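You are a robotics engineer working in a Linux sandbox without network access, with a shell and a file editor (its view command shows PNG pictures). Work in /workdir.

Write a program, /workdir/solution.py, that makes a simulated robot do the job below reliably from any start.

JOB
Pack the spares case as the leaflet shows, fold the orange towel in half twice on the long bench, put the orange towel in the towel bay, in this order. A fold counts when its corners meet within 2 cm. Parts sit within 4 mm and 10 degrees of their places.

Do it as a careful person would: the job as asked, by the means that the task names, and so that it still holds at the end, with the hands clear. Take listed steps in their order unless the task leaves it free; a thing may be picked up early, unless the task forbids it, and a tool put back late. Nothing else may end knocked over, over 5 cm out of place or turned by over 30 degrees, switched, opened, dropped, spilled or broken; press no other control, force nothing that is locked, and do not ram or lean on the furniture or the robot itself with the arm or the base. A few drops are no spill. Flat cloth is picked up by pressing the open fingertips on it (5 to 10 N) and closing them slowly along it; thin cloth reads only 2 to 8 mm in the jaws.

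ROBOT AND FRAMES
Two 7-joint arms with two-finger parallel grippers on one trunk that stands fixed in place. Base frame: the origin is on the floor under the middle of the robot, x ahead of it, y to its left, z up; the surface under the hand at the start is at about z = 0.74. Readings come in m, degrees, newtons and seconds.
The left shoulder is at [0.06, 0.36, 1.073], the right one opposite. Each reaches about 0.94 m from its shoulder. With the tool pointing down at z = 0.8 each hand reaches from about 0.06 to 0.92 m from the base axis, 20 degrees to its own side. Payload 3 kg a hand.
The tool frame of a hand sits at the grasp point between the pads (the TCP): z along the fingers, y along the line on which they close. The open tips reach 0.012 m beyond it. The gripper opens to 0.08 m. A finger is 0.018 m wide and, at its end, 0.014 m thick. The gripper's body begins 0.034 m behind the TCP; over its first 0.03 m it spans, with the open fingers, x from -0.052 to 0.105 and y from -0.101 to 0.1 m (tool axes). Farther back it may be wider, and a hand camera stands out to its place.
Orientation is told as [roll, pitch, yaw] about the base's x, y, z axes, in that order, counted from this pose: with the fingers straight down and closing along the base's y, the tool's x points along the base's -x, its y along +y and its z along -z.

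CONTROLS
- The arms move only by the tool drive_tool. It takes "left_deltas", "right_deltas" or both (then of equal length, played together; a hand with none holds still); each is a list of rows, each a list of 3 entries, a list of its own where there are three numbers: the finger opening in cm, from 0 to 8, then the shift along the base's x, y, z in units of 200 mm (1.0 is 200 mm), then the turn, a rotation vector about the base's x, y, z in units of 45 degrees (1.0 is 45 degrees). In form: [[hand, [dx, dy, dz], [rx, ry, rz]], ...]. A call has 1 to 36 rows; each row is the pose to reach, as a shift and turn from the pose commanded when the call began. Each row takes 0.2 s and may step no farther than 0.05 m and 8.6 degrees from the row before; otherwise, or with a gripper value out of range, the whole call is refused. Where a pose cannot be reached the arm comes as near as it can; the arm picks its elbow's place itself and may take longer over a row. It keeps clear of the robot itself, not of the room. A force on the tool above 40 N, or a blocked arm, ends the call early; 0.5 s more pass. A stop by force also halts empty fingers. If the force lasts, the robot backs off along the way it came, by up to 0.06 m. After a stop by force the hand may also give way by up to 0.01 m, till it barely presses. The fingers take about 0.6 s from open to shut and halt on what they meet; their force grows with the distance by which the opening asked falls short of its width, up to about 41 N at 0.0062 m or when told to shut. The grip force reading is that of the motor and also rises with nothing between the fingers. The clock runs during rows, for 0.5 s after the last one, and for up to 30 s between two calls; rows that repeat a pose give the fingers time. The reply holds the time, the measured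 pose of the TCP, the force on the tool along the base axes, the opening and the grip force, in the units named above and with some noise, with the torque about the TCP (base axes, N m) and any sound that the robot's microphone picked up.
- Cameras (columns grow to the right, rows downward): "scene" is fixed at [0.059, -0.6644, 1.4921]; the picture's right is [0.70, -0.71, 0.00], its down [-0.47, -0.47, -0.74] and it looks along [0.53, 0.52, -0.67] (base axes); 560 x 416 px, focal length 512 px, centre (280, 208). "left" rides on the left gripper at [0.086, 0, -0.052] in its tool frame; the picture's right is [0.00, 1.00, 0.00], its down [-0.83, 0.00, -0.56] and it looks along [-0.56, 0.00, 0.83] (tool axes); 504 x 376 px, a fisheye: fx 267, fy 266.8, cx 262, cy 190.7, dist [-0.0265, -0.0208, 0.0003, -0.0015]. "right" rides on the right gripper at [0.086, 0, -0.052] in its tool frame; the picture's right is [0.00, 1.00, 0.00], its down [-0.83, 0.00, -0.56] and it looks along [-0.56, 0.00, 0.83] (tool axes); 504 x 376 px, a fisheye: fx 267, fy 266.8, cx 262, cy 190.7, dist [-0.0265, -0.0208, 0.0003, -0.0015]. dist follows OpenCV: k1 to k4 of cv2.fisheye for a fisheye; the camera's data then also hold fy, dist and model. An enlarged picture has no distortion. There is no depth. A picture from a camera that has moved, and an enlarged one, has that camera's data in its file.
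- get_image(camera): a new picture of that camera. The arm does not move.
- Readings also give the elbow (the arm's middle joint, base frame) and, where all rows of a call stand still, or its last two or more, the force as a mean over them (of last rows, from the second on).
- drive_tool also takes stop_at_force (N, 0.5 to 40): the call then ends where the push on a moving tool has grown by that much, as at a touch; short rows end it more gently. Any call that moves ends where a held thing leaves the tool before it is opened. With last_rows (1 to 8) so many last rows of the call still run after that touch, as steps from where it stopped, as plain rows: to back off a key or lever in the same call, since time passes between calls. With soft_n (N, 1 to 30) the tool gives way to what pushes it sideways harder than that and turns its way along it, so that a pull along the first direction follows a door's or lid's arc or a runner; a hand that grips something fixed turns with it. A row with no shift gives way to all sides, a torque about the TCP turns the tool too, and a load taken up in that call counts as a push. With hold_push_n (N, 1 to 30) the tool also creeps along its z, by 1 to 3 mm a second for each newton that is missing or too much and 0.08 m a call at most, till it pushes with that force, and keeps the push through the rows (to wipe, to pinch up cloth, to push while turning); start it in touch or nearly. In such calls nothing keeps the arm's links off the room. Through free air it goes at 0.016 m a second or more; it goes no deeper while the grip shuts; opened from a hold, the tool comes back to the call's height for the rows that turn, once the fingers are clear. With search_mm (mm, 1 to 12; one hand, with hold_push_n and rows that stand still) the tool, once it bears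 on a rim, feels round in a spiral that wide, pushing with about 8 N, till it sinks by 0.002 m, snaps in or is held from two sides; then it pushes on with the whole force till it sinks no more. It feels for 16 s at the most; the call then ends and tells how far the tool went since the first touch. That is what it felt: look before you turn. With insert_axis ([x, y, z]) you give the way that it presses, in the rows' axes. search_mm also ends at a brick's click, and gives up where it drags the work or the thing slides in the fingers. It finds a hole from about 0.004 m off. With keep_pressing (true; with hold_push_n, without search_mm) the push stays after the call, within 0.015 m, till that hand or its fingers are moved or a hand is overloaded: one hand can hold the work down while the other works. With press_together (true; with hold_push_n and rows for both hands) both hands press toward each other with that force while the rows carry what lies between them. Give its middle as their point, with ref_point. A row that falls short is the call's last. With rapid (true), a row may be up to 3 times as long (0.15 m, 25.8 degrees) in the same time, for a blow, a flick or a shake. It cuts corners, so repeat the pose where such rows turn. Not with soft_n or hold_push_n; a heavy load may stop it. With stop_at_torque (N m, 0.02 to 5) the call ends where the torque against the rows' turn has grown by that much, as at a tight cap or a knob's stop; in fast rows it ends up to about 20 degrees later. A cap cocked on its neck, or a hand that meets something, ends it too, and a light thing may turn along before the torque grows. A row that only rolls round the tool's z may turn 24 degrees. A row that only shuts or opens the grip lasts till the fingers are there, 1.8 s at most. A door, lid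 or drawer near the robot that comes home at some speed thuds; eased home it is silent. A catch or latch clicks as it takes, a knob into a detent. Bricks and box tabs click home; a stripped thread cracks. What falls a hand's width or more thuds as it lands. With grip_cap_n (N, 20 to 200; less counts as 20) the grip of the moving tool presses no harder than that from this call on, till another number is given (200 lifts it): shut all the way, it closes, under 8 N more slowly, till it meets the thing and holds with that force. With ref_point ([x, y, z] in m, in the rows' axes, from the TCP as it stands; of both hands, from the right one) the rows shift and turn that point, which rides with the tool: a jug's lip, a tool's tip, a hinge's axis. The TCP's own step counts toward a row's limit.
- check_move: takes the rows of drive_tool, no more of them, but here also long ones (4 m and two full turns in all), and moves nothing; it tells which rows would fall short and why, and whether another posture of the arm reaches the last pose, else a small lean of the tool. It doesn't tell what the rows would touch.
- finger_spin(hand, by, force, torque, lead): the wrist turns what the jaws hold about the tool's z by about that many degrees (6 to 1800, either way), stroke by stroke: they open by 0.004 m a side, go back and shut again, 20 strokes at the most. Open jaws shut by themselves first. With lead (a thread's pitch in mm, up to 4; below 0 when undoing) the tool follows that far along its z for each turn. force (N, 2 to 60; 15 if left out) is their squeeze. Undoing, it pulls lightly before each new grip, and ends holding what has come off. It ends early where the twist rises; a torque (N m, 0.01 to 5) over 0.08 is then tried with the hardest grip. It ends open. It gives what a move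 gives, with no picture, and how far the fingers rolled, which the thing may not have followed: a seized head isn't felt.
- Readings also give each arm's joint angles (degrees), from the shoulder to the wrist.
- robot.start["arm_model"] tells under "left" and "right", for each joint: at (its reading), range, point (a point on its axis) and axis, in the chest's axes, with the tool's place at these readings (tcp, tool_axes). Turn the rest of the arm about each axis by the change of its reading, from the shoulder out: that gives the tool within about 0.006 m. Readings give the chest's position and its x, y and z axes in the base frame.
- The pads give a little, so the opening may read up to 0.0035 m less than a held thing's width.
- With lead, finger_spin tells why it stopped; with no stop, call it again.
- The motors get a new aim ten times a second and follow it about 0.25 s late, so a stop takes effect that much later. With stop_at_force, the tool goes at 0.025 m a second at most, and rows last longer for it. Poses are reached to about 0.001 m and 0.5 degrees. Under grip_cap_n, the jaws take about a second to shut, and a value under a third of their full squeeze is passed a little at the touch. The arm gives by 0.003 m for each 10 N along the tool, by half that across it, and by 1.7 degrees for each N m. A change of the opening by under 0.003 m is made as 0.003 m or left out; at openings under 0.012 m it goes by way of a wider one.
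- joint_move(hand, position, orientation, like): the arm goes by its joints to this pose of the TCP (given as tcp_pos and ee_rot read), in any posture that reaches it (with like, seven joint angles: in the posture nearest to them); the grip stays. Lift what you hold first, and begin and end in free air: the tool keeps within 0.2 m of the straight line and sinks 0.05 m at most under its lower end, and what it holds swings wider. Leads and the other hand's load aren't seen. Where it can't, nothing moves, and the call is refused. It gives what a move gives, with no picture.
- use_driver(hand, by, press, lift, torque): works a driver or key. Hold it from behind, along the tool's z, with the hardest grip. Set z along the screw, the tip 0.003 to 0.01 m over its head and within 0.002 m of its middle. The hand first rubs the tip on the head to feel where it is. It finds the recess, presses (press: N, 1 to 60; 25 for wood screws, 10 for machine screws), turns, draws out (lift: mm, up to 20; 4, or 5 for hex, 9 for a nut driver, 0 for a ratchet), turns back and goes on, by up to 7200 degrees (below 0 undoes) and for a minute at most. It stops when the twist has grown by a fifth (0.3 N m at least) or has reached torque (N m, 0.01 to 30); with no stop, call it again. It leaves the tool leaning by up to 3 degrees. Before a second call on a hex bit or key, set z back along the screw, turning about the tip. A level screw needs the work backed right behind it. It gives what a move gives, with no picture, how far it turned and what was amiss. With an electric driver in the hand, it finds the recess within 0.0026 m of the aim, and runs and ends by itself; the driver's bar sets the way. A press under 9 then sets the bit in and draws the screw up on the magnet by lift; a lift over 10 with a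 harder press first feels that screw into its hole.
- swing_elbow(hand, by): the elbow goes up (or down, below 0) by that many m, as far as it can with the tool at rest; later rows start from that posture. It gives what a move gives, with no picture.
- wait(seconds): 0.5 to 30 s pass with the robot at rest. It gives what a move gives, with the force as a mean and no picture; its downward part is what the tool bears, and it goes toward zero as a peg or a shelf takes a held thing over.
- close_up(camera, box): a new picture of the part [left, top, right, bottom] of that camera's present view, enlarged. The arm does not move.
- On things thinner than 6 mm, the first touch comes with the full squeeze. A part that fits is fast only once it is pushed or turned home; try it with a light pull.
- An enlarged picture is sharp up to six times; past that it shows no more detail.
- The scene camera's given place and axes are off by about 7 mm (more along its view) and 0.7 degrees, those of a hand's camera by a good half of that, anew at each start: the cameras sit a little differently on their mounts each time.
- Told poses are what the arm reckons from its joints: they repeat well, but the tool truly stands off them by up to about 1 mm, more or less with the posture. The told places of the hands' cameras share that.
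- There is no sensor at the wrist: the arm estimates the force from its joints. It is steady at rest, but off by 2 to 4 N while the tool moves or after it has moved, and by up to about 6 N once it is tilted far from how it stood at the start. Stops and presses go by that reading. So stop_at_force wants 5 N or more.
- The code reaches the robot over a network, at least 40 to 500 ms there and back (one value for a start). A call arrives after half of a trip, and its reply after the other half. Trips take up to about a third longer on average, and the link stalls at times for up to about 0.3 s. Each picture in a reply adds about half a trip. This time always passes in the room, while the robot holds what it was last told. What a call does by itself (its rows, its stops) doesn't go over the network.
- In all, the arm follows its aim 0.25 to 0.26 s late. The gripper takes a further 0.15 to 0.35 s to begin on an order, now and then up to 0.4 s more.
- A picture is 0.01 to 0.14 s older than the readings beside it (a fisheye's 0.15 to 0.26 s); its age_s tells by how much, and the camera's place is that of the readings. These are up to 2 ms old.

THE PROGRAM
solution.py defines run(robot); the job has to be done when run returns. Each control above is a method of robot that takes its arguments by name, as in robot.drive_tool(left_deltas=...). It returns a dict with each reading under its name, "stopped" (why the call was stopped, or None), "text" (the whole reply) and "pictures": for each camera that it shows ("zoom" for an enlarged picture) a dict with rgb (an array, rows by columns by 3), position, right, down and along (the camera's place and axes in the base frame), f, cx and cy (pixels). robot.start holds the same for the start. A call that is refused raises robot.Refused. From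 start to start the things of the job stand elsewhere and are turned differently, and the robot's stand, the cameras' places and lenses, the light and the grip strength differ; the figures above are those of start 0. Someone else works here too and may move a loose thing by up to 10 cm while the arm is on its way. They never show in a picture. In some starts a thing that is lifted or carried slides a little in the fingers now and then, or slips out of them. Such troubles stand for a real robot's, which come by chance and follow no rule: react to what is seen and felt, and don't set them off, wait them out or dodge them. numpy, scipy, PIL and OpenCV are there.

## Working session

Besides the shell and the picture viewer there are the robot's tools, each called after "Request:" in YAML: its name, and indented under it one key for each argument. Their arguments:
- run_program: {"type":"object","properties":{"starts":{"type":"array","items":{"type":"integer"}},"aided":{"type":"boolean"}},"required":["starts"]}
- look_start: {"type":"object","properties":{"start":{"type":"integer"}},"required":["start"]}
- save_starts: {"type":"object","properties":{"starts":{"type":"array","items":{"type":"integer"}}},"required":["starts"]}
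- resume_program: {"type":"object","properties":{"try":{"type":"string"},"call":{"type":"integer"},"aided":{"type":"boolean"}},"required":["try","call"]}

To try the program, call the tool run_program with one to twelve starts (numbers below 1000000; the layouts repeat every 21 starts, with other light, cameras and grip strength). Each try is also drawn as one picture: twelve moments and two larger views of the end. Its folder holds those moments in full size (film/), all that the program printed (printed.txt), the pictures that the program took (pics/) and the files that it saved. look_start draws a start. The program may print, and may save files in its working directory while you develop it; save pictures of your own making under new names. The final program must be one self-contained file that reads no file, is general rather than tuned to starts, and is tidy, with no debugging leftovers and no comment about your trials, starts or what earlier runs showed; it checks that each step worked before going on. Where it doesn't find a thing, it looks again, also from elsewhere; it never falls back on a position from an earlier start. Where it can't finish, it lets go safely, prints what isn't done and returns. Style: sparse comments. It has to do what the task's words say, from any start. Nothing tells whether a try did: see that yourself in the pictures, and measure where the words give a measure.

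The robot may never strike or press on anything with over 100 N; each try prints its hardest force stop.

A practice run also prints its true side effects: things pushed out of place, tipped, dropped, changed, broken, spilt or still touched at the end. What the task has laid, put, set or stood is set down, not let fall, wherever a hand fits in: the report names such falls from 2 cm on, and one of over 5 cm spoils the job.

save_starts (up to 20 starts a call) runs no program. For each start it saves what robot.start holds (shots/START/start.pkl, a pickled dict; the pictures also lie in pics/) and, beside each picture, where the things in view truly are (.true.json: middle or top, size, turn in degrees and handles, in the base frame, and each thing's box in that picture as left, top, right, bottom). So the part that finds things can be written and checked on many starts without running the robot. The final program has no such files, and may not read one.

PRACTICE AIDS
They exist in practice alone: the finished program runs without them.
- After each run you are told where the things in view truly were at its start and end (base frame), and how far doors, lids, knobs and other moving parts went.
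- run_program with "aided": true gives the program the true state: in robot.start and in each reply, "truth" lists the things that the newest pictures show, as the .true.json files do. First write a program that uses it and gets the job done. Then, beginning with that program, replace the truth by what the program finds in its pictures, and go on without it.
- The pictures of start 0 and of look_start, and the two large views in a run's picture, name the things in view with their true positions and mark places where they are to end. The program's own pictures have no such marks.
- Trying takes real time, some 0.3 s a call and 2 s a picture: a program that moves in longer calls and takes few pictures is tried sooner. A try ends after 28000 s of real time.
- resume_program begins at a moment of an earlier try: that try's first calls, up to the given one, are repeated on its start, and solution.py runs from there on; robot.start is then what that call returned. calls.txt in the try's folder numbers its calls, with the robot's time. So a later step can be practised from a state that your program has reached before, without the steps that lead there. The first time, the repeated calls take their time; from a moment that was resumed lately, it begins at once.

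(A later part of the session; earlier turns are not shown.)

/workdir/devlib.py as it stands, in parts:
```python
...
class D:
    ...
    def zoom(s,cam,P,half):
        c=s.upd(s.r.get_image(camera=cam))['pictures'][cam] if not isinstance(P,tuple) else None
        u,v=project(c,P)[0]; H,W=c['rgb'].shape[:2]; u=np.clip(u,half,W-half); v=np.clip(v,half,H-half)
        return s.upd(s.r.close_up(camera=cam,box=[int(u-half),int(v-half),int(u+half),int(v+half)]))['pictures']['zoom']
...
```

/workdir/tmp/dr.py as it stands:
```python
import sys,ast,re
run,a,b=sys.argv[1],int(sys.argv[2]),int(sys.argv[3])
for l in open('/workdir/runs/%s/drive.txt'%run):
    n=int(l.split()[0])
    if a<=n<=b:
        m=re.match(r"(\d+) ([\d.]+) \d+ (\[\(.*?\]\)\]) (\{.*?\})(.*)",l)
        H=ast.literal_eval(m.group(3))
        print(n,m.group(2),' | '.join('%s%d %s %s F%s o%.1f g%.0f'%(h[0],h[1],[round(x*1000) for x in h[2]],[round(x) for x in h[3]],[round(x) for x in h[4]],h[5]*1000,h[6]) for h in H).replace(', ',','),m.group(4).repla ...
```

```bash
cd /workdir; python3 - <<'EOF'
import pickle,glob
s=pickle.load(open(glob.glob('shots/0/start.pkl')[0],'rb'))
print(s['arm_model']['right']['range'], s['arm_model']['left']['range'])
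EOF
python3 tmp/dr.py 093_start0 85 118 70; sed -n 44,45p runs/093_start0/log.txt | cut -c1-200; sed -n 55p runs/093_start0/log.txt | cut -c1-200; ls runs/093_start0/pics | grep png | sed -n 1,60p | tr '\n' ' '; sed -n 1,52p packlog.py | cut -c1-250
```

```text
[[-164.0, 164.0], [-99.0, 99.0], [-164.0, 164.0], [6.0, 174.0], [-164.0, 164.0], [-33.0, 179.0], [-209.0, 119.0]] [[-164.0, 164.0], [-99.0, 99.0], [-164.0, 164.0], [6.0, 174.0], [-164.0, 164.0], [-33.0, 179.0], [-209.0, 119.0]]
86 161.2 r17 [351,59,841] [4,5,76] F[1,-2,-3] o58.8 g0 {}   
88 166.1 r20 [352,58,762] [0,7,76] F[0,0,0] o58.8 g0 {stop_at_force: 8}   
89 168.1 r2 [352,58,763] [0,7,76] F[0,0,-2] o28.8 g38 {}   
90 169.3 r3 [352,58,786] [0,7,76] F[0,0,-1] o28.3 g36 {}   
91 170.9 r5 [404,0,845] [0,0,100] F[1,-2,-1] o28.3 g36 {}   
92 175.5 r20 [403,0,767] [0,0,100] F[-1,-2,-1] o28.3 g36 {stop_at_force: 8}   
94 177.6 r6 [403,0,761] [0,0,100] F[-2,-1,-1] o28.3 g36 {stop_at_force: 6}  stopped in row 6 (right hand): the force on the tool changed by as mu
95 179.1 r4 [405,-1,761] [0,0,100] F[-1,-3,0] o28.3 g36 {stop_at_force: 6}  stopped in row 4 (right hand): the force on the tool changed by as mu
96 180.5 r2 [404,0,761] [0,0,100] F[-1,-3,0] o63.4 g0 {}   
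97 182.1 r4 [404,-1,826] [0,0,100] F[0,-1,0] o63.4 g0 {}   
98 183.7 r5 [405,-2,840] [0,-20,100] F[1,-3,-1] o58.3 g0 {}   
100 189.4 r22 [409,-3,758] [6,-23,104] F[1,-3,1] o58.3 g0 {stop_at_force: 8}  stopped in row 22 (right hand): the force on the tool changed by as m
101 190.7 r3 [409,-3,758] [6,-23,104] F[-1,-4,6] o58.1 g0 {stop_at_force: 8}   
102 192.6 r2 [409,-3,756] [6,-23,104] F[1,-2,1] o0.0 g31 {}   
103 194.2 r2 [409,-4,758] [6,-23,104] F[-1,-3,7] o58.1 g0 {}   
104 195.6 r4 [409,-4,836] [6,-23,104] F[3,-3,-1] o58.3 g0 {}   
105 198.2 r10 [448,-52,998] [-2,10,134] F[-1,0,-1] o79.9 g0 {}   
107 201.7 r14 [366,-49,998] [0,9,45] F[-1,-2,0] o79.9 g0 {}   
109 205.2 r14 [358,33,998] [2,10,-43] F[1,-2,-1] o79.9 g0 {}   
111 209.7 r15 [399,-629,1049] [0,0,0] F[0,-2,0] o79.9 g0 {}   
112 213.9 l17 [384,17,841] [-2,50,-122] F[0,-1,1] o59.0 g0 {}   
114 218.9 l20 [384,19,758] [2,51,-119] F[1,-2,4] o59.0 g0 {stop_at_force: 8}   
115 221.0 l2 [384,19,758] [2,51,-119] F[1,-2,4] o30.5 g40 {}   
116 222.2 l3 [385,19,809] [2,51,-119] F[1,-1,0] o30.2 g40 {}   
117 223.2 l13 [388,18,811] [-1,34,-122] F[2,-2,1] o19.2 g0 {}  stopped in row 3 (left hand): the held thing left the tool; the comma
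118 224.5 l3 [388,18,826] [-1,33,-122] F[1,-3,0] o0.0 g32 {}   
[89]   picked 28.8
[93]   held mouthpiece c[0.3997 0.0199 0.7585] tilt 90.4 sup 0.00 | err [-0.3 -2.1  1.5] ttilt 91 shift(tool) [-0.1  0.  -0.6] swing 0.3 con 0.15
[115]   picked 30.5
000_left.png 000_right.png 000_scene.png 002_zoom.png 003_zoom.png 005_zoom.png 006_zoom.png 009_zoom.png 010_zoom.png 014_left.png 015_right.png 017_left.png 018_right.png 022_zoom.png 023_zoom.png 026_zoom.png 027_zoom.png 029_zoom.png 030_zoom.png 034_zoom.png 037_zoom.png 039_zoom.png 042_zoom.png 050_zoom.png 051_zoom.png 056_zoom.png 059_zoom.png 067_zoom.png 075_zoom.png 083_zoom.png 084_zoom.png 090_zoom.png 092_zoom.png 100_zoom.png 101_zoom.png 106_zoom.png 108_zoom.png 116_zoom.png 122_zoom.png 130_zoom.png 133_zoom.png 135_zoom.png 139_zoom.png 149_zoom.png 151_zoom.png 153_zoom.png 157_zoom.png 161_zoom.png 163_zoom.png 165_zoom.png 169_zoom.png 171_zoom.png 173_zoom.png 178_zoom.png 180_zoom.png 182_zoom.png 186_zoom.png 188_zoom.png 190_zoom.png 193_zoom.png import re
def _tr(shape):
    t=[t for n,t in SPY[0].T.items() if n.endswith(shape.name)]
    return t[0] if t else None
def _d(part):
    if not part: return None
    t=_tr(part.shape); s='%s c%s tilt %.1f'%(part.shape.name,np.round(part.centre,4),part.tilt())
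    if hasattr(part,'score'): s+=' sc %.2f con %.2f m %.2f odds %.2f'%(part.score,part.contour,part.match,part.rest.odds)
    s+=' sup %.2f'%part.support
    if t: s+=' | err %s ttilt %s'%(np.round((part.centre-t['centre'])*1000,1),t['tilt'])
    return s
def _wrap(owner,name,after,before=None):
    f=getattr(owner,name) if owner else globals()[name]
    def g(*a,**k):
        if before: before(*a,**k)
        try: r=f(*a,**k)
        except Trouble as e:
            log('TROUBLE in',name,':',e); raise
        except Exception as e:
            import traceback; log('EXCEPTION in',name,traceback.format_exc()[-600:]); raise
        if after: after(r,*a,**k)
        return r
    setattr(owner,name,g) if owner else globals().__setitem__(name,g)
PARTS=open('parts.pkl','wb')
def _keep(kind,part,views):
    if part: pickle.dump((kind,part.shape.name,part.centre,part.axes,[v.n for v in views]),PARTS); PARTS.flush()
_wrap(None,'settle',lambda r,p,rest,views,reaches: (log('  confirm',_d(r)),_keep('confirm',r,views)) if len(reaches)==4 else None)
_wrap(None,'find_part',lambda r,sh,site,views,*a: (log('  find',sh.name,_d(r)),_keep('find',r,views)))
_wrap(None,'fit_held',lambda r,p,v,k: log('  held None') if not r else (log('  held',_d(r),'shift(tool)',np.round((r.centre-p.centre)@v.tool[1]*1000,1),'swing %.1f'%angle(r.axis,p.axis),'con %.2f'%contour(r,[v])[0]),_keep('held',r,[v])))
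def _slab(r,slab,*a,**k):
    t=SPY[0].T.get('yellow spares case')
    if slab.half[0]==CASE_HALF[0]: log('  case sup %.2f'%r[1],'shift',np.round((r[0].world(FOAM_MIDDLE)-slab.world(FOAM_MIDDLE))[:2]*1000,1),'%.2f'%(r[0].yaw-slab.yaw),t and np.round((r[0].centre-t['centre'])[:2]*1000,1))
_wrap(None,'snap_slab',_slab)
def _mv(m,site,terrain,part,*a):
    if not m: return log('PLAN none',_d(part))
    log('PLAN t=%.0f'%SPY[0].time,part.shape.name,m.hand,'cost %.2f'%m.cost,'hold',np.round(m.hold.p[0]*1000+[0,0,part.shape.height*500]),'pitch %.0f'%(angle(m.hold.R[0][:,2],-UP)*np.sign(m.hold.R[0][2,0])),'w %.1f'%(m.hold.width[0]*1000),'case' if m
_wrap(None,'plan_move',_mv)
_wrap(Packer,'lower',lambda r,s,h,*a,**k: (r or s.rig.now['stopped']) and log('  lower left %.1f'%(r*1000),s.rig.now[h+'_wrist_force'],(s.rig.now['stopped'] or '')[:70]))
_wrap(Packer,'pick',lambda r,s,p,t,m: log('  picked' if r else '  not picked','%.1f'%(s.rig.opening(m.hand)*1000)))
_wrap(Packer,'place',lambda r,s,*a: log('  placed',_d(r)))
_wrap(Packer,'search',None,lambda s,sh: log('SEARCH',sh.name))
_wrap(Packer,'pack',lambda r,s,sh: log('PACKED' if sh in s.packed else 'FAILED',sh.name,'t=%.0f'%SPY[0].time))
_wrap(Packer,'feel_in',lambda r,s,h,pose: log('  FEEL left %.1f'%(r*1000),np.round((s.rig.pose(h)[0]-pose[0])*1000,1),s.rig.now[h+'_wrist_force'],s.rig.now['stopped'],[l for l in s.rig.now['text'].split('\n') if not re.match(r'(left|right|time|chest)
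_wrap(Packer,'inspect',lambda r,s: (log('INSPECTED',[x.name for x in s.unpacked()],'t=%.0f'%SPY[0].time),verdict()),lambda s: log('INSPECT'))
_wrap(None,'orient',lambda r,p,v: r is not p and log('  FLIPPED',p.shape.name))
def _tc():
    t=SPY[0].T.get('orange towel')
    if not t: return ''
    C=np.array(t['own_corners']); D=np.sort(norm(C[:,None,:2]-C[:,:2])[np.triu_indices(4,1)])*1000
    return 'TRUE d %s z %s'%(np.round(D).astype(int),np.round((C[:,2]-BENCH)*1000).astype(int))
def _lk(c,s,layers=1):
    q,stray=c.quad(); log('LOOK',layers,'t=%.0f'%SPY[0].time,np.round(c.centre[:2],3),'sides',np.round(norm(q-np.roll(q,1,0))*1000).astype(int),'stray %.0f'%(stray*1000),_tc())
```

```bash
cd /workdir; python3 - <<'EOF'
import json,glob
for k in range(21):
    T={}
    for f in glob.glob('shots/%d/**/*.true.json'%k,recursive=True):
        d=json.load(open(f)); d=d if isinstance(d,list) else d['things']
        for t in d: T[t['name']]=t
    print(k,[(n.split()[-1],t['tilt'],round(t['centre'][2]*1000-740)) for n,t in T.items() if t.get('tilt',0)>5])
EOF
grep -h "PLAN.*mouthpiece" runs/0[0-8]*/log.txt | grep -v "pitch -\?[0-3]\?[0-9] w 2\|pitch -\?[0-3]\?[0-9] w 1" | cut -c1-150 | tail -20; grep -l "PLAN.*mouthpiece.*w 42" runs/*/log.txt
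```

```text
0 [('pot', 16, 20), ('pot', 90, 15), ('mouthpiece', 84, 11)]
1 [('pot', 90, 15), ('spool', 19, 19), ('bottle', 90, 14), ('stopper', 77, 14), ('insert', 90, 11)]
2 [('pot', 18, 21), ('bottle', 90, 14), ('beacon', 90, 11), ('insert', 90, 11)]
3 [('pot', 19, 21), ('spool', 17, 18), ('insert', 90, 11), ('mouthpiece', 84, 11)]
4 [('stopper', 180, 15)]
5 [('insert', 90, 11), ('battery', 90, 9)]
6 [('mouthpiece', 84, 11)]
7 [('pot', 17, 21)]
8 [('pot', 17, 21)]
9 [('spool', 16, 18), ('mouthpiece', 84, 11), ('nipple', 90, 8)]
10 [('pot', 90, 15), ('spool', 20, 19), ('bottle', 90, 14), ('mouthpiece', 84, 11), ('battery', 90, 9)]
11 [('beacon', 90, 11), ('insert', 90, 11)]
12 [('pot', 16, 21), ('spool', 21, 19), ('beacon', 90, 11), ('battery', 90, 9), ('nipple', 90, 8)]
13 [('stopper', 77, 14), ('nipple', 90, 8)]
14 [('pot', 17, 21), ('stopper', 90, 15)]
15 [('pot', 16, 21), ('pot', 90, 15)]
16 [('pot', 16, 21), ('beacon', 90, 11), ('stopper', 90, 15), ('insert', 90, 11)]
17 [('insert', 90, 11), ('battery', 90, 9)]
18 [('pot', 17, 21), ('insert', 90, 11)]
19 [('insert', 90, 11), ('nipple', 90, 8)]
20 [('pot', 90, 15), ('stopper', 180, 15)]
[105] PLAN t=203 mouthpiece right cost 1.11 hold [ 0.  0. 44.] pitch 12 w 42.0 case [0.596 0.209 0.793] [ 0.692 -0.411  0.789]
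[120] PLAN t=244 mouthpiece right cost 1.13 hold [ 0.  0. 44.] pitch -12 w 42.0 case [0.595 0.211 0.791] [ 0.692 -0.411  0.789]
[162] PLAN t=343 mouthpiece right cost 1.29 hold [ 0.  0. 46.] pitch 35 w 42.0 case [0.593 0.212 0.794] [ 0.692 -0.411  0.791]
[192] PLAN t=425 mouthpiece right cost 1.61 hold [ 0.  0. 44.] pitch -12 w 42.0 case [0.593 0.213 0.792] [ 0.692 -0.411  0.789]
[218] PLAN none mouthpiece c[0.5722 0.2151 0.7595] tilt 84.9 sc 0.93 con 0.68 m 1.02 odds -0.15 sup 0.79 | err [0.2 0.1 0.5] ttilt 84
[224] PLAN none mouthpiece c[0.5723 0.2152 0.7597] tilt 85.6 sc 0.94 con 0.68 m 1.03 odds -0.15 sup 0.78 | err [0.3 0.2 0.7] ttilt 84
[230] PLAN t=504 mouthpiece left cost 1.16 hold [-0. -8.  8.] pitch -90 w 30.0 bench [0.561 0.219 0.767] [ 0.418 -0.009  0.759]
[242] PLAN t=529 mouthpiece right cost 1.62 hold [0. 8. 8.] pitch 90 w 30.0 bench [0.561 0.219 0.767] [ 0.409 -0.02   0.759]
[256] PLAN none mouthpiece c[0.5759 0.2137 0.7596] tilt 85.5 sc 0.95 con 0.70 m 1.01 odds -0.15 sup 0.83 | err [ 0.9 -0.3  0.6] ttilt 84
[262] PLAN t=578 mouthpiece left cost 1.67 hold [-0. -8.  8.] pitch -90 w 30.0 bench [0.564 0.218 0.767] [ 0.418 -0.009  0.759]
[58] PLAN t=106 mouthpiece left cost 0.65 hold [ 0.  6. 36.] pitch 62 w 30.0 bench [0.575 0.264 0.759] [ 0.4   -0.026  0.776]
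[89] PLAN t=171 mouthpiece left cost 0.61 hold [ 0.  6. 28.] pitch 55 w 30.0 bench [0.576 0.255 0.759] [ 0.4   -0.026  0.768]
[86] PLAN t=166 mouthpiece left cost 0.98 hold [ 0.  5. 42.] pitch 70 w 42.0 bench [0.575 0.27  0.758] [ 0.4   -0.025  0.782]
runs/055_start8/log.txt
runs/058_start10/log.txt
runs/093_start0/log.txt
```

```bash
cd /workdir; ls runs/093_start0/pics/*.png | sed -n 30,48p | xargs -n1 basename | tr '\n' ' '; python3 - <<'EOF'
import cv2,numpy as np,glob
fs=sorted(glob.glob('/workdir/runs/093_start0/pics/*zoom.png'))
sel=[f for f in fs if 88<=int(f.split('/')[-1][:3])<=153]
print([f.split('/')[-1] for f in sel])
ims=[]
for f in sel[:12]:
    im=cv2.resize(cv2.imread(f),(270,270)); cv2.putText(im,f.split('/')[-1][:3],(5,20),0,.7,(0,0,0),2); ims.append(im)
while len(ims)%4: ims.append(ims[0]*0)
cv2.imwrite('/workdir/tmp/o.png',np.vstack([np.hstack(ims[i:i+4]) for i in range(0,len(ims),4)]))
EOF
```

```text
083_zoom.png 084_zoom.png 090_zoom.png 092_zoom.png 100_zoom.png 101_zoom.png 106_zoom.png 108_zoom.png 116_zoom.png 122_zoom.png 130_zoom.png 133_zoom.png 135_zoom.png 139_zoom.png 149_zoom.png 151_zoom.png 153_zoom.png 157_zoom.png 161_zoom.png ['090_zoom.png', '092_zoom.png', '100_zoom.png', '101_zoom.png', '106_zoom.png', '108_zoom.png', '116_zoom.png', '122_zoom.png', '130_zoom.png', '133_zoom.png', '135_zoom.png', '139_zoom.png', '149_zoom.png', '151_zoom.png', '153_zoom.png']
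```

View /workdir/tmp/o.png

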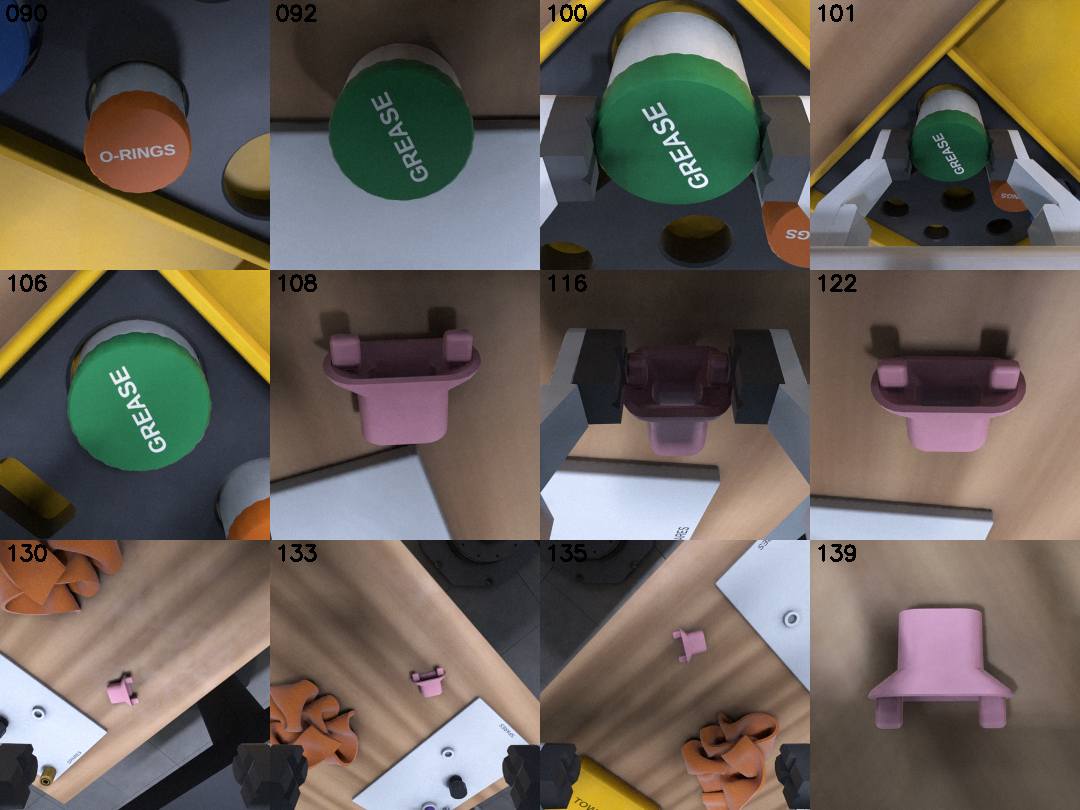

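```bash
cd /workdir; for f in $(grep -l "PLAN.*mouthpiece.*bench" runs/0[0-8]*/log.txt); do echo == $f; awk '/PLAN.*mouthpiece.*bench/{p=1} p{print} /PACKED mouth|FAILED mouth/{p=0}' $f | grep -v "case sup\|unwind" | grep -i "mouthp\|picked\|TROUBLE\|lower" | cut -c1-170 | head -24; done 2>/dev/null | tail -62; grep -h -A4 "PLAN.*mouthpiece.*case" runs/08[25]*/log.txt | grep "PLAN\|picked" | cut -c1-120
```

```text
[256]   find mouthpiece mouthpiece c[0.5759 0.2137 0.7596] tilt 85.5 sc 0.95 con 0.70 m 1.01 odds -0.15 sup 0.83 | err [ 0.9 -0.3  0.6] ttilt 84
[256] PLAN none mouthpiece c[0.5759 0.2137 0.7596] tilt 85.5 sc 0.95 con 0.70 m 1.01 odds -0.15 sup 0.83 | err [ 0.9 -0.3  0.6] ttilt 84
[256] SEARCH mouthpiece
[262]   find mouthpiece mouthpiece c[0.576  0.2138 0.7603] tilt 85.0 sc 0.86 con 0.61 m 1.03 odds -0.15 sup 0.78 | err [ 1.  -0.2  1.3] ttilt 84
[262] PLAN t=578 mouthpiece left cost 1.67 hold [-0. -8.  8.] pitch -90 w 30.0 bench [0.564 0.218 0.767] [ 0.418 -0.009  0.759]
[264]   confirm mouthpiece c[0.5765 0.2141 0.76  ] tilt 87.1 sc 0.90 con 0.63 m 1.06 odds -0.15 sup 0.77 | err [1.5 0.1 1. ] ttilt 84
[266] TROUBLE in pick : the part is not gripped
[268] FAILED mouthpiece t=592
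== runs/056_start10/log.txt
[58] PLAN t=106 mouthpiece left cost 0.65 hold [ 0.  6. 36.] pitch 62 w 30.0 bench [0.575 0.264 0.759] [ 0.4   -0.026  0.776]
[61]   confirm mouthpiece c[0.5762 0.2483 0.7511] tilt 85.0 sc 1.00 con 0.57 m 1.22 odds -0.05 sup 0.76 | err [0.2 0.3 0.1] ttilt 84
[63]   picked 31.9
[67]   held mouthpiece c[ 0.3999 -0.0201  0.7668] tilt 6.0 sup 0.70 | err [-0.1 -1.1  2.8] ttilt 2 shift(tool) [ 0.6 -0.  -1.2] swing 6.3 con 0.39
[69]   lower left 3.8 [-2.4, 0.7, 1.5] stopped in row 4 (left hand): the force on the tool changed by as much
[71]   held mouthpiece c[ 0.4005 -0.0199  0.7651] tilt 0.2 sup 0.66 | err [ 0.5 -1.9  3.1] ttilt 8 shift(tool) [ 0.1 -0.  -0.1] swing 0.1 con 0.40
[73]   lower left 4.1 [-1.8, 0.9, 1.4] stopped in row 4 (left hand): the force on the tool changed by as much
[75]   held mouthpiece c[ 0.3998 -0.0199  0.7649] tilt 0.2 sup 0.69 | err [-0.2 -1.9  2.9] ttilt 8 shift(tool) [-0.2 -0.  -0.1] swing 0.0 con 0.42
[77]   lower left 3.7 [-1.5, 0.4, 0.5] stopped in row 4 (left hand): the force on the tool changed by as much
[77] TROUBLE in place : the part does not go down
[83] SEARCH mouthpiece
[89]   find mouthpiece mouthpiece c[0.5767 0.2472 0.7515] tilt 84.5 sc 1.01 con 0.62 m 1.12 odds -0.05 sup 0.71 | err [0.7 0.2 0.5] ttilt 84
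[89] PLAN t=171 mouthpiece left cost 0.61 hold [ 0.  6. 28.] pitch 55 w 30.0 bench [0.576 0.255 0.759] [ 0.4   -0.026  0.768]
[91]   confirm mouthpiece c[0.5769 0.2471 0.7511] tilt 85.0 sc 1.01 con 0.58 m 1.22 odds -0.05 sup 0.77 | err [0.9 0.1 0.1] ttilt 84
[93]   picked 31.6
[97]   held mouthpiece c[ 0.4006 -0.0177  0.7604] tilt 17.7 sup 0.66 | err [ 1.6  1.3 -2.6] ttilt 9 shift(tool) [-2.7 -0.1  5.6] swing 17.9 con 0.38
[100]   placed mouthpiece c[ 0.3999 -0.02    0.7596] tilt 0.3 sup 0.00 | err [4.9 6.  0.6] ttilt 0
[100] PLAN t=199 mouthpiece right cost 0.01 hold [ 0.  0. 32.] pitch 0 w 16.4 case [ 0.4   -0.02   0.772] [ 0.637 -0.437  0.777]
[104]   confirm mouthpiece c[ 0.3996 -0.0204  0.7596] tilt 0.0 sc 0.27 con 0.08 m 0.47 odds 0.00 sup 0.18 | err [4.6 5.6 0.6] ttilt 0
[104]   find mouthpiece mouthpiece c[ 0.3954 -0.0255  0.7602] tilt 0.1 sc 1.03 con 0.64 m 0.98 odds 0.00 sup 0.95 | err [0.4 0.5 1.2] ttilt 0
[104]   not picked 32.2
[104] PLAN t=211 mouthpiece right cost 0.01 hold [ 0.  0. 32.] pitch 0 w 16.4 case [ 0.395 -0.025  0.773] [ 0.637 -0.437  0.777]
[106]   confirm mouthpiece c[ 0.3947 -0.0265  0.7604] tilt 0.2 sc 1.07 con 0.68 m 1.00 odds 0.00 sup 0.98 | err [-0.3 -0.5  1.4] ttilt 0
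[108]   picked 14.5
== runs/058_start10/log.txt
[86] PLAN t=166 mouthpiece left cost 0.98 hold [ 0.  5. 42.] pitch 70 w 42.0 bench [0.575 0.27  0.758] [ 0.4   -0.025  0.782]
[89]   confirm mouthpiece c[0.5768 0.2479 0.7518] tilt 85.2 sc 1.00 con 0.56 m 1.25 odds -0.05 sup 0.76 | err [ 0.8 -0.1  0.8] ttilt 84
[91]   picked 28.4
[95]   held mouthpiece c[ 0.401  -0.0176  0.7627] tilt 0.5 sup 0.00 | err [-0.   1.4 -1.3] ttilt 4 shift(tool) [-2.1  0.7  2.1] swing 0.4 con 0.39
[97]   lower left 4.7 [-1.3, 1.4, 0.5] stopped in row 5 (left hand): the force on the tool changed by as much
[99]   placed mouthpiece c[ 0.3998 -0.0202  0.7596] tilt 0.3 sup 0.00 | err [-1.2  0.8  0.6] ttilt 0
[99] PLAN t=198 mouthpiece right cost 0.03 hold [ 0.  0. 30.] pitch 0 w 23.0 case [ 0.4  -0.02  0.77] [ 0.638 -0.436  0.775]
[103]   confirm mouthpiece c[ 0.4012 -0.02    0.7606] tilt 0.2 sc 1.02 con 0.63 m 1.00 odds 0.00 sup 0.89 | err [0.2 1.  1.6] ttilt 0
[105]   picked 14.2
[109]   held mouthpiece c[ 0.6375 -0.4349  0.7831] tilt 0.4 sup 0.00 | err [0.5 0.1 1.1] ttilt 3 shift(tool) [-0.  -0.5 -0.1] swing 0.2 con 0.16
[114]   placed mouthpiece c[ 0.6379 -0.4363  0.7645] tilt 0.0 sup 0.00 | err [-0.1  2.7  0.5] ttilt 0
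[115]   confirm mouthpiece c[ 0.6386 -0.4377  0.7652] tilt 0.1 sc 1.07 con 0.67 m 0.90 odds 0.05 sup 1.00 | err [0.6 1.3 1.2] ttilt 0
[115] PACKED mouthpiece t=232
== runs/082_start4/log.txt
[178] PLAN t=397 mouthpiece left cost 0.06 hold [ 0.  0. 28.] pitch 0 w 23.0 bench [0.671 0.213 0.767] [0.44  0.08  0.768]
[182]   confirm mouthpiece c[0.6701 0.2116 0.7591] tilt 0.2 sc 0.91 con 0.52 m 0.98 odds 0.00 sup 0.68 | err [ 1.1 -2.4  0.1] ttilt 0
[184]   picked 15.0
[188]   held mouthpiece c[0.4403 0.0794 0.7683] tilt 0.3 sup 0.00 | err [-0.7 -0.6  1.3] ttilt 1 shift(tool) [-0.1  0.1 -1.8] swing 0.5 con 0.16
[190]   lower left 2.7 [0.8, 1.4, 1.6] stopped in row 4 (left hand): the force on the tool changed by as much
[192]   placed mouthpiece c[0.4401 0.0798 0.7596] tilt 0.5 sup 0.00 | err [ 0.1 -0.2  0.6] ttilt 0
[192] PLAN t=431 mouthpiece right cost 0.22 hold [ 0.  0. 30.] pitch -12 w 23.0 case [0.44 0.08 0.77] [ 0.418 -0.348  0.775]
[196]   confirm mouthpiece c[0.4421 0.0794 0.7601] tilt 0.3 sc 0.99 con 0.63 m 0.92 odds 0.00 sup 0.76 | err [ 2.1 -0.6  1.1] ttilt 0
[198]   picked 15.0
[202]   held mouthpiece c[ 0.4169 -0.3491  0.7827] tilt 0.4 sup 0.00 | err [ 0.9 -1.1  0.7] ttilt 4 shift(tool) [-0.1  1.1 -0.4] swing 0.4 con -0.01
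[205]   lower left 1.0 [0.7, 0.3, 1.9] stopped in row 3 (right hand): the force on the tool changed by as muc
[207]   placed mouthpiece c[ 0.418  -0.3482  0.7645] tilt 0.0 sup 0.00 | err [ 2.  -0.2  0.5] ttilt 0
[208]   confirm mouthpiece c[ 0.417  -0.3485  0.7655] tilt 0.1 sc 0.91 con 0.67 m 0.74 odds -0.05 sup 1.00 | err [ 1.  -0.5  1.5] ttilt 0
[208] PACKED mouthpiece t=465
[112] PLAN t=224 mouthpiece right cost 0.34 hold [ 0.  0. 32.] pitch -12 w 23.0 case [0.341 0.109 0.78 ] [ 0.799 -0.182 
[116]   picked 14.7
[192] PLAN t=431 mouthpiece right cost 0.22 hold [ 0.  0. 30.] pitch -12 w 23.0 case [0.44 0.08 0.77] [ 0.418 -0.348  0.
[198]   picked 15.0
[73] PLAN t=136 mouthpiece right cost 0.08 hold [ 0.  0. 30.] pitch 0 w 23.0 case [0.592 0.054 0.778] [ 0.562 -0.445  0.
[77]   picked 14.9
[113] PLAN t=226 mouthpiece right cost 0.73 hold [ 0.  0. 30.] pitch 0 w 23.0 case [0.341 0.109 0.778] [ 0.798 -0.183  0
[117]   picked 14.5
```

```bash
cd /workdir; grep -l "plan_move" *.py tmp/*.py | xargs ls -lt | head; grep "valve stopper" runs/093_start20/log.txt | cut -c1-200 | head -40; grep "stopper" runs/082_start4/log.txt | cut -c1-170 | head -30
```

```text
-rw-r--r-- 1 agent agent 147414 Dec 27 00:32 solution.py
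-rw-r--r-- 1 agent agent 138252 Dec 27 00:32 sol.py
-rw-r--r-- 1 agent agent   6830 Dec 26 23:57 packlog.py
-rw-r--r-- 1 agent agent   1510 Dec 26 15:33 tmp/p1.py
[26]   find valve stopper valve stopper c[ 0.4415 -0.0601  0.7558] tilt 179.8 sc 0.94 con 0.77 m 0.68 odds -0.10 sup 0.77 | err [ 1.5 -0.1  0.8] ttilt 180
[140] PLAN none valve stopper c[ 0.4415 -0.0601  0.7558] tilt 179.8 sc 0.94 con 0.77 m 0.68 odds -0.10 sup 0.77 | err [ 1.5 -0.1  0.8] ttilt 180
[140] SEARCH valve stopper
[146]   find valve stopper valve stopper c[ 0.4409 -0.0595  0.7559] tilt 179.7 sc 0.91 con 0.72 m 0.74 odds -0.10 sup 0.74 | err [0.9 0.5 0.9] ttilt 180
[146] PLAN none valve stopper c[ 0.4409 -0.0595  0.7559] tilt 179.7 sc 0.91 con 0.72 m 0.74 odds -0.10 sup 0.74 | err [0.9 0.5 0.9] ttilt 180
[146] SEARCH valve stopper
[152]   find valve stopper None
[158]   find valve stopper valve stopper c[ 0.3604 -0.4111  0.774 ] tilt 166.0 sc 0.18 con 0.33 m 0.00 odds -0.15 sup 0.93 | err [ -79.6 -351.1   19. ] ttilt 180
[158] PLAN t=342 valve stopper left cost 1.92 hold [2. 0. 8.] pitch 140 w 29.2 bench [ 0.359 -0.411  0.781] [0.701 0.027 0.756]
[162]   confirm valve stopper c[ 0.3594 -0.4121  0.7729] tilt 166.7 sc -0.09 con 0.14 m -0.19 odds -0.15 sup 0.22 | err [ -80.6 -352.1   17.9] ttilt 180
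[162]   find valve stopper None
[162] SEARCH valve stopper
[169]   find valve stopper None
[175]   find valve stopper None
[181]   find valve stopper None
[187]   find valve stopper valve stopper c[ 0.455  -0.4646  0.7761] tilt 33.8 sc 0.46 con 0.62 m -0.01 odds -0.15 sup 0.41 | err [  15.  -404.6   21.1] ttilt 180
[187] PLAN t=420 valve stopper right cost 1.26 hold [ 0.  0. 32.] pitch 24 w 29.2 case [ 0.446 -0.464  0.79 ] [ 0.358 -0.414  0.785]
[189]   confirm valve stopper c[ 0.4567 -0.4641  0.7752] tilt 32.3 sc -0.08 con 0.07 m 0.00 odds -0.15 sup 0.25 | err [  16.7 -404.1   20.2] ttilt 180
[189]   find valve stopper None
[189] SEARCH valve stopper
[195]   find valve stopper valve stopper c[ 0.4725 -0.4062  0.7738] tilt 26.2 sc 0.27 con 0.43 m -0.01 odds -0.15 sup 0.44 | err [  32.5 -346.2   18.8] ttilt 180
[195] PLAN t=438 valve stopper right cost 0.95 hold [ 0.  0. 36.] pitch -24 w 29.2 case [ 0.463 -0.406  0.793] [ 0.358 -0.414  0.784]
[197]   confirm valve stopper c[ 0.4721 -0.4054  0.7755] tilt 10.4 sc 0.15 con 0.30 m -0.00 odds -0.15 sup 0.41 | err [  32.1 -345.4   20.5] ttilt 180
[197]   find valve stopper valve stopper c[ 0.4821 -0.4039  0.79  ] tilt 7.4 sc 0.35 con 0.50 m 0.01 odds -0.15 sup 0.63 | err [  42.1 -343.9   35. ] ttilt 180
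[197] PLAN t=450 valve stopper right cost 0.23 hold [ 0.  0. 30.] pitch -12 w 29.2 case [ 0.48  -0.404  0.805] [ 0.358 -0.414  0.775]
[199]   confirm valve stopper c[ 0.483  -0.4051  0.7898] tilt 22.5 sc 0.23 con 0.38 m -0.01 odds -0.15 sup 0.69 | err [  43.  -345.1   34.8] ttilt 180
[199] PLAN t=454 valve stopper right cost 0.55 hold [ 0.  0. 30.] pitch 12 w 29.2 case [ 0.478 -0.407  0.804] [ 0.358 -0.414  0.783]
[201]   confirm valve stopper c[ 0.4784 -0.4038  0.7948] tilt 23.7 sc -0.35 con 0.04 m -0.58 odds -0.15 sup 0.37 | err [  38.4 -343.8   39.8] ttilt 180
[201]   find valve stopper valve stopper c[ 0.457  -0.4076  0.7964] tilt 40.5 sc 0.23 con 0.38 m 0.00 odds -0.15 sup 0.75 | err [  17.  -347.6   41.4] ttilt 180
[201] PLAN t=460 valve stopper right cost 0.54 hold [ 0.  0. 30.] pitch -24 w 29.2 case [ 0.45  -0.401  0.808] [ 0.358 -0.414  0.783]
[203]   confirm valve stopper c[ 0.4548 -0.4066  0.7945] tilt 42.5 sc -0.08 con 0.08 m 0.00 odds -0.15 sup 0.33 | err [  14.8 -346.6   39.5] ttilt 180
[203]   find valve stopper valve stopper c[ 0.4779 -0.4042  0.791 ] tilt 174.8 sc 0.24 con 0.39 m 0.00 odds -0.15 sup 1.00 | err [  37.9 -344.2   36. ] ttilt 180
[203] PLAN t=466 valve stopper right cost 0.71 hold [-6.  0. 14.] pitch -120 w 29.2 bench [ 0.482 -0.4    0.792] [0.7   0.019 0.76 ]
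[205]   confirm valve stopper c[ 0.4778 -0.4039  0.7897] tilt 172.7 sc 0.08 con 0.22 m 0.02 odds -0.15 sup 0.47 | err [  37.8 -343.9   34.7] ttilt 180
[205]   find valve stopper valve stopper c[ 0.4722 -0.4061  0.7991] tilt 19.9 sc 0.38 con 0.54 m -0.00 odds -0.15 sup 0.71 | err [  32.2 -346.1   44.1] ttilt 180
[205] PLAN t=472 valve stopper right cost 0.23 hold [ 0.  0. 30.] pitch -12 w 29.2 case [ 0.473 -0.401  0.813] [ 0.358 -0.414  0.775]
[207]   confirm valve stopper c[ 0.4733 -0.407   0.7963] tilt 30.4 sc -0.17 con 0.05 m -0.16 odds -0.15 sup 0.35 | err [  33.3 -347.    41.3] ttilt 180
[207]   find valve stopper valve stopper c[ 0.4703 -0.4132  0.795 ] tilt 32.2 sc 0.34 con 0.49 m -0.00 odds -0.15 sup 0.20 | err [  30.3 -353.2   40. ] ttilt 180
[207] FAILED valve stopper t=477
[241] INSPECTED ['valve stopper'] t=545
[26]   find valve stopper valve stopper c[0.4459 0.1694 0.7563] tilt 179.4 sc 0.92 con 0.78 m 0.66 odds -0.10 sup 0.80 | err [-0.1 -0.6  1.3] ttilt 180
[111]   confirm valve stopper c[0.4454 0.1702 0.7553] tilt 179.8 sc 0.83 con 0.68 m 0.63 odds -0.10 sup 0.71 | err [-0.6  0.2  0.3] ttilt 180
[145]   confirm valve stopper c[0.4463 0.1696 0.756 ] tilt 179.8 sc 0.95 con 0.74 m 0.79 odds -0.10 sup 0.77 | err [ 0.3 -0.4  1. ] ttilt 180
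[250] PLAN t=561 valve stopper left cost 0.80 hold [-4.  0. 10.] pitch -125 w 29.2 bench [0.444 0.166 0.761] [0.383 0.084 0.758]
[253]   confirm valve stopper c[0.4453 0.1693 0.755 ] tilt 179.9 sc 0.75 con 0.63 m 0.56 odds -0.10 sup 0.72 | err [-0.7 -0.7 -0. ] ttilt 180
[259]   held valve stopper c[0.3809 0.0802 0.7594] tilt 90.7 sup 0.00 | err [0.9 1.2 0.4] ttilt 90 shift(tool) [1.1 1.  0. ] swing 0.6 con 0.59
[263]   placed valve stopper c[0.3799 0.0789 0.7545] tilt 90.1 sup 0.00 | err [ 7.9 -4.1 -0.5] ttilt 90
[263] PLAN t=594 valve stopper left cost 0.30 hold [-3.  0. 30.] pitch -40 w 29.2 bench [0.373 0.066 0.758] [0.423 0.141 0.77 ]
[265]   confirm valve stopper c[0.378  0.0792 0.7549] tilt 90.7 sc 0.46 con 0.36 m 0.38 odds -0.05 sup 0.50 | err [ 6.  -3.8 -0.1] ttilt 90
[271]   held valve stopper c[0.4204 0.1396 0.7593] tilt 0.4 sup 0.00 | err [ 0.4 -0.4  0.3] ttilt 2 shift(tool) [0.8 0.7 1.3] swing 0.3 con 0.51
[275]   placed valve stopper c[0.4198 0.1396 0.755 ] tilt 0.2 sup 0.00 | err [-0.2 -0.4  0. ] ttilt 0
[275] PLAN t=622 valve stopper right cost 0.39 hold [ 0.  0. 30.] pitch -12 w 29.2 case [0.42 0.14 0.77] [ 0.446 -0.399  0.783]
[279]   confirm valve stopper c[0.4212 0.1386 0.755 ] tilt 0.1 sc 1.00 con 0.64 m 0.90 odds 0.00 sup 0.87 | err [ 1.2 -1.4  0. ] ttilt 0
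[285]   held valve stopper c[ 0.4476 -0.4     0.7787] tilt 0.4 sup 0.00 | err [ 0.6 -1.   0.7] ttilt 1 shift(tool) [-0.  -0.6 -1. ] swing 0.2 con 0.55
[289]   placed valve stopper c[ 0.4455 -0.3996  0.76  ] tilt 0.0 sup 0.00 | err [ 0.5 -1.6  0. ] ttilt 0
[290]   confirm valve stopper c[ 0.4451 -0.3992  0.7608] tilt 0.2 sc 0.46 con 0.50 m 0.04 odds -0.05 sup 0.84 | err [ 0.1 -1.2  0.8] ttilt 0
[290] PACKED valve stopper t=658
[353]   confirm valve stopper c[ 0.4453 -0.3998  0.7604] tilt 0.1 sc 0.59 con 0.51 m 0.32 odds -0.05 sup 0.61 | err [ 0.3 -0.8  0.4] ttilt 0
[438]   confirm valve stopper c[ 0.4451 -0.3999  0.7604] tilt 0.1 sc 0.58 con 0.51 m 0.31 odds -0.05 sup 0.60 | err [ 0.1 -0.9  0.4] ttilt 0
[586]   confirm valve stopper c[ 0.4454 -0.3998  0.7606] tilt 0.1 sc 0.60 con 0.51 m 0.35 odds -0.05 sup 0.63 | err [ 0.4 -0.8  0.6] ttilt 0
```

```bash
cd /workdir; cat tmp/p1.py; cat tmp/fp3.py | head -20; cat src/35_survey.py | sed -n 1,195p | grep -n "def \|towel"; python3 - <<'EOF'
import json,glob
for f in glob.glob('/workdir/shots/20/**/*scene*.true.json',recursive=True):
    d=json.load(open(f)); d=d if isinstance(d,list) else d['things']
    for t in d[:12]: print(t)
EOF
```

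```text
import sys; sys.path.insert(0,'/workdir')
from dv import *
from sol import *
import time
F=pickle.load(open('tmp/found.pkl','rb')); S=pickle.load(open('tmp/sites.pkl','rb')); tot=0; N=0
for s in ([int(a) for a in sys.argv[1:]] or LAYOUTS):
    site=S[s][1]; site.parts={sh:Part(sh,*F[s][sh.name]) for sh in SHAPES}; line=[]; t=time.time()
    for sh in SHAPES:
        w=sh.name.split()[-1][:4] if sh.key!='orange' else 'seal'; w+=':'
        for k in range(4):
            part=site.parts[sh]
            if sh.key=='blue' and part.tilt()>90: part=Part(sh,part.centre,part.axes@lean(180))
            m=plan_move(site,Terrain(site,sh),part,[]); N+=1
            if not m: w+='NONE(%.0f)<<<'%part.tilt(); site.parts[sh]=site.seat(sh); break
            new=part.carried(m.pose,m.goal); site.parts[sh]=new; done=site.case.distance(new.centre)<0
            phi=angle(m.hold.R[0][:,2],-UP)*np.sign(m.hold.R[0][2,0])
            w+='%s%+.0f/%.2f'%(m.hand[0].upper(),phi,m.cost%1 if 0 else m.cost)+('d%d'%round((new.bottom()-FLOOR)*1000) if done and new.bottom()>FLOOR+.001 else '')+('' if done else '>')
            if len(sys.argv)>1: print(sh.name,m.hand,np.round(m.hold.p[0]*1000+[0,0,sh.height*500]),np.round(m.pose[0],3),round(yaw_and_tilt(m.pose[1])[0]),np.round(m.goal[0],3),round(yaw_and_tilt(m.goal[1])[0]), round(wrap(yaw_and_tilt(m.goal[1])[0]-site.case.yaw)))
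            if done: site.parts[sh]=site.seat(sh); break
        line.append(w)
    print(s,' '.join(line),'%.1fs'%(time.time()-t))
print(N)
import sys,time; sys.path.insert(0,'/workdir')
from dv import *
from sol import *
for s in (eval(sys.argv[1]) if len(sys.argv)>1 else LAYOUTS):
    run,site,M=pickle.load(open('/workdir/tmp/sites.pkl','rb'))[s]
    site.parts={sh:site.seat(sh) for sh in SHAPES}; site.towel=np.zeros((1,3)); t=time.time(); tw=Towel(None,site); t=time.time()-t
    sq=lambda c,l: c+.275/2**.5*np.array([bearing(l+45+90*k) for k in range(4)])
    pf=lambda c,l: tw.plan_folds(sq(c,l),Slab(c,l,(.1375,.1375)).border(BENCH)); c,(arcs,low)=pf(tw.home,tw.line); rng=np.random.default_rng(0); out=[]
    for k in (1,-1):
        e,l=tw.lay_end(k,.235,.275,.245,.05); m=e-.0945*bearing(l-90*k)
        tw.hem=bearing(l-90*k); J=[pf(m+at(rng.normal(0,.007,2),0),l+rng.normal(0,2))[0] for _ in range(5)]
        out.append((np.round((m-tw.home)[:2]*1000).astype(int).tolist(),round(l-tw.line),np.round(np.sort(J),2)[[0,2,4]].tolist()))
    print(s,'%.0fs'%t,tw.home[:2].round(2),round(tw.line),'room %.3f'%site.room(Slab(tw.home,tw.line,(.1375,.1375)).border(0)).min(),'%.2f'%c,'way',round(heading(low.mean(0)-tw.home)),*out,flush=True)
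7:    def __init__(self, views):
22:    def best_place(self, half, yaws, pattern, allowed=True):
36:    def sign(self, *names):
40:def band(d, low, high):
44:def snap_slab(slab, views, outline, reaches, feature=None, mount=None, firm=False):
46:    def placed(x):
49:    def edges(x, view):
52:    def project(x, view, points):
57:    def prior(x):
71:def rectangle(half, z):
76:def yellowness(view):
81:def foam_edges(empty):
83:    def outline(eye):
102:def offsets(reach, count):
107:def fit_case(case, views, empty, reach, mount=None):
122:def find_case(mosaic, bench):
133:def find_towel(mosaic, bench):
134:    orange = (mosaic.maps["towel"] + mosaic.maps["orange"] > 0.5) & (bench.distance(mosaic.points) < 0)
138:        raise Trouble("the towel is not in sight")
142:def find_site(mosaic):
143:    """The bench, the board, the case, the leaflet and the towel, as far as wide pictures tell."""
163:    site.towel = find_towel(mosaic, bench)
167:def overview(rig, aside=0.0):
177:def look_round(rig, find):
187:def circle(rig, hand, middle, distance, targets, radius):
{'name': 'yellow spares case', 'centre': [0.492, -0.475, 0.755], 'size': [0.196, 0.352, 0.03], 'yaw': -105.0, 'tilt': 0, 'foot_top_z': [0.74, 0.77], 'box': [260, 142, 354, 190]}
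{'name': 'green grease pot', 'centre': [0.532, 0.025, 0.764], 'size': [0.039, 0.039, 0.032], 'yaw': -109.0, 'tilt': 0, 'foot_top_z': [0.748, 0.78], 'box': [210, 265, 229, 287]}
{'name': 'orange seal pot', 'centre': [0.547, 0.196, 0.755], 'size': [0.031, 0.031, 0.04], 'yaw': 177.0, 'tilt': 90, 'foot_top_z': [0.735, 0.776], 'box': [177, 327, 199, 352]}
{'name': 'blue line spool', 'centre': [0.611, 0.088, 0.761], 'size': [0.041, 0.041, 0.026], 'yaw': -12.0, 'tilt': 0, 'foot_top_z': [0.748, 0.774], 'box': [166, 281, 187, 303]}
{'name': 'teal defog bottle', 'centre': [0.336, 0.15, 0.782], 'size': [0.027, 0.027, 0.069], 'yaw': -8.0, 'tilt': 0, 'foot_top_z': [0.748, 0.817], 'box': [287, 318, 301, 348]}
{'name': 'marker beacon', 'centre': [0.376, 0.053, 0.779], 'size': [0.022, 0.022, 0.062], 'yaw': -7.0, 'tilt': 0, 'foot_top_z': [0.748, 0.81], 'box': [279, 281, 290, 306]}
{'name': 'black valve stopper', 'centre': [0.44, -0.06, 0.755], 'size': [0.029, 0.029, 0.03], 'yaw': 80.0, 'tilt': 180, 'foot_top_z': [0.74, 0.77], 'box': [262, 250, 275, 266]}
{'name': 'brass valve insert', 'centre': [0.509, 0.095, 0.76], 'size': [0.022, 0.022, 0.024], 'yaw': 169.0, 'tilt': 0, 'foot_top_z': [0.748, 0.772], 'box': [215, 295, 226, 310]}
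{'name': 'pink mouthpiece', 'centre': [0.389, 0.129, 0.767], 'size': [0.049, 0.023, 0.039], 'yaw': -138.0, 'tilt': 0, 'foot_top_z': [0.748, 0.787], 'box': [259, 313, 282, 334]}
{'name': 'purple torch battery', 'centre': [0.336, 0.041, 0.78], 'size': [0.018, 0.018, 0.065], 'yaw': 166.0, 'tilt': 0, 'foot_top_z': [0.748, 0.813], 'box': [300, 278, 309, 304]}
{'name': 'inflator nipple', 'centre': [0.474, 0.151, 0.769], 'size': [0.016, 0.016, 0.043], 'yaw': -112.0, 'tilt': 0, 'foot_top_z': [0.748, 0.791], 'box': [224, 316, 233, 332]}
{'name': 'orange towel', 'centre': [0.572, -0.168, 0.759], 'corners': [[0.492, -0.22, 0.758], [0.696, -0.255, 0.743], [0.677, -0.188, 0.743], [0.53, -0.08, 0.754]], 'top_z': 0.789, 'own_corners': [[0.54, -0.219, 0.743], [0.482, -0.135, 0.743], [0.52, -0.126, 0.779], [0.696, -0.255, 0.743]], 'lies_open': 0.36, 'box': [191, 192, 265, 247]}
```

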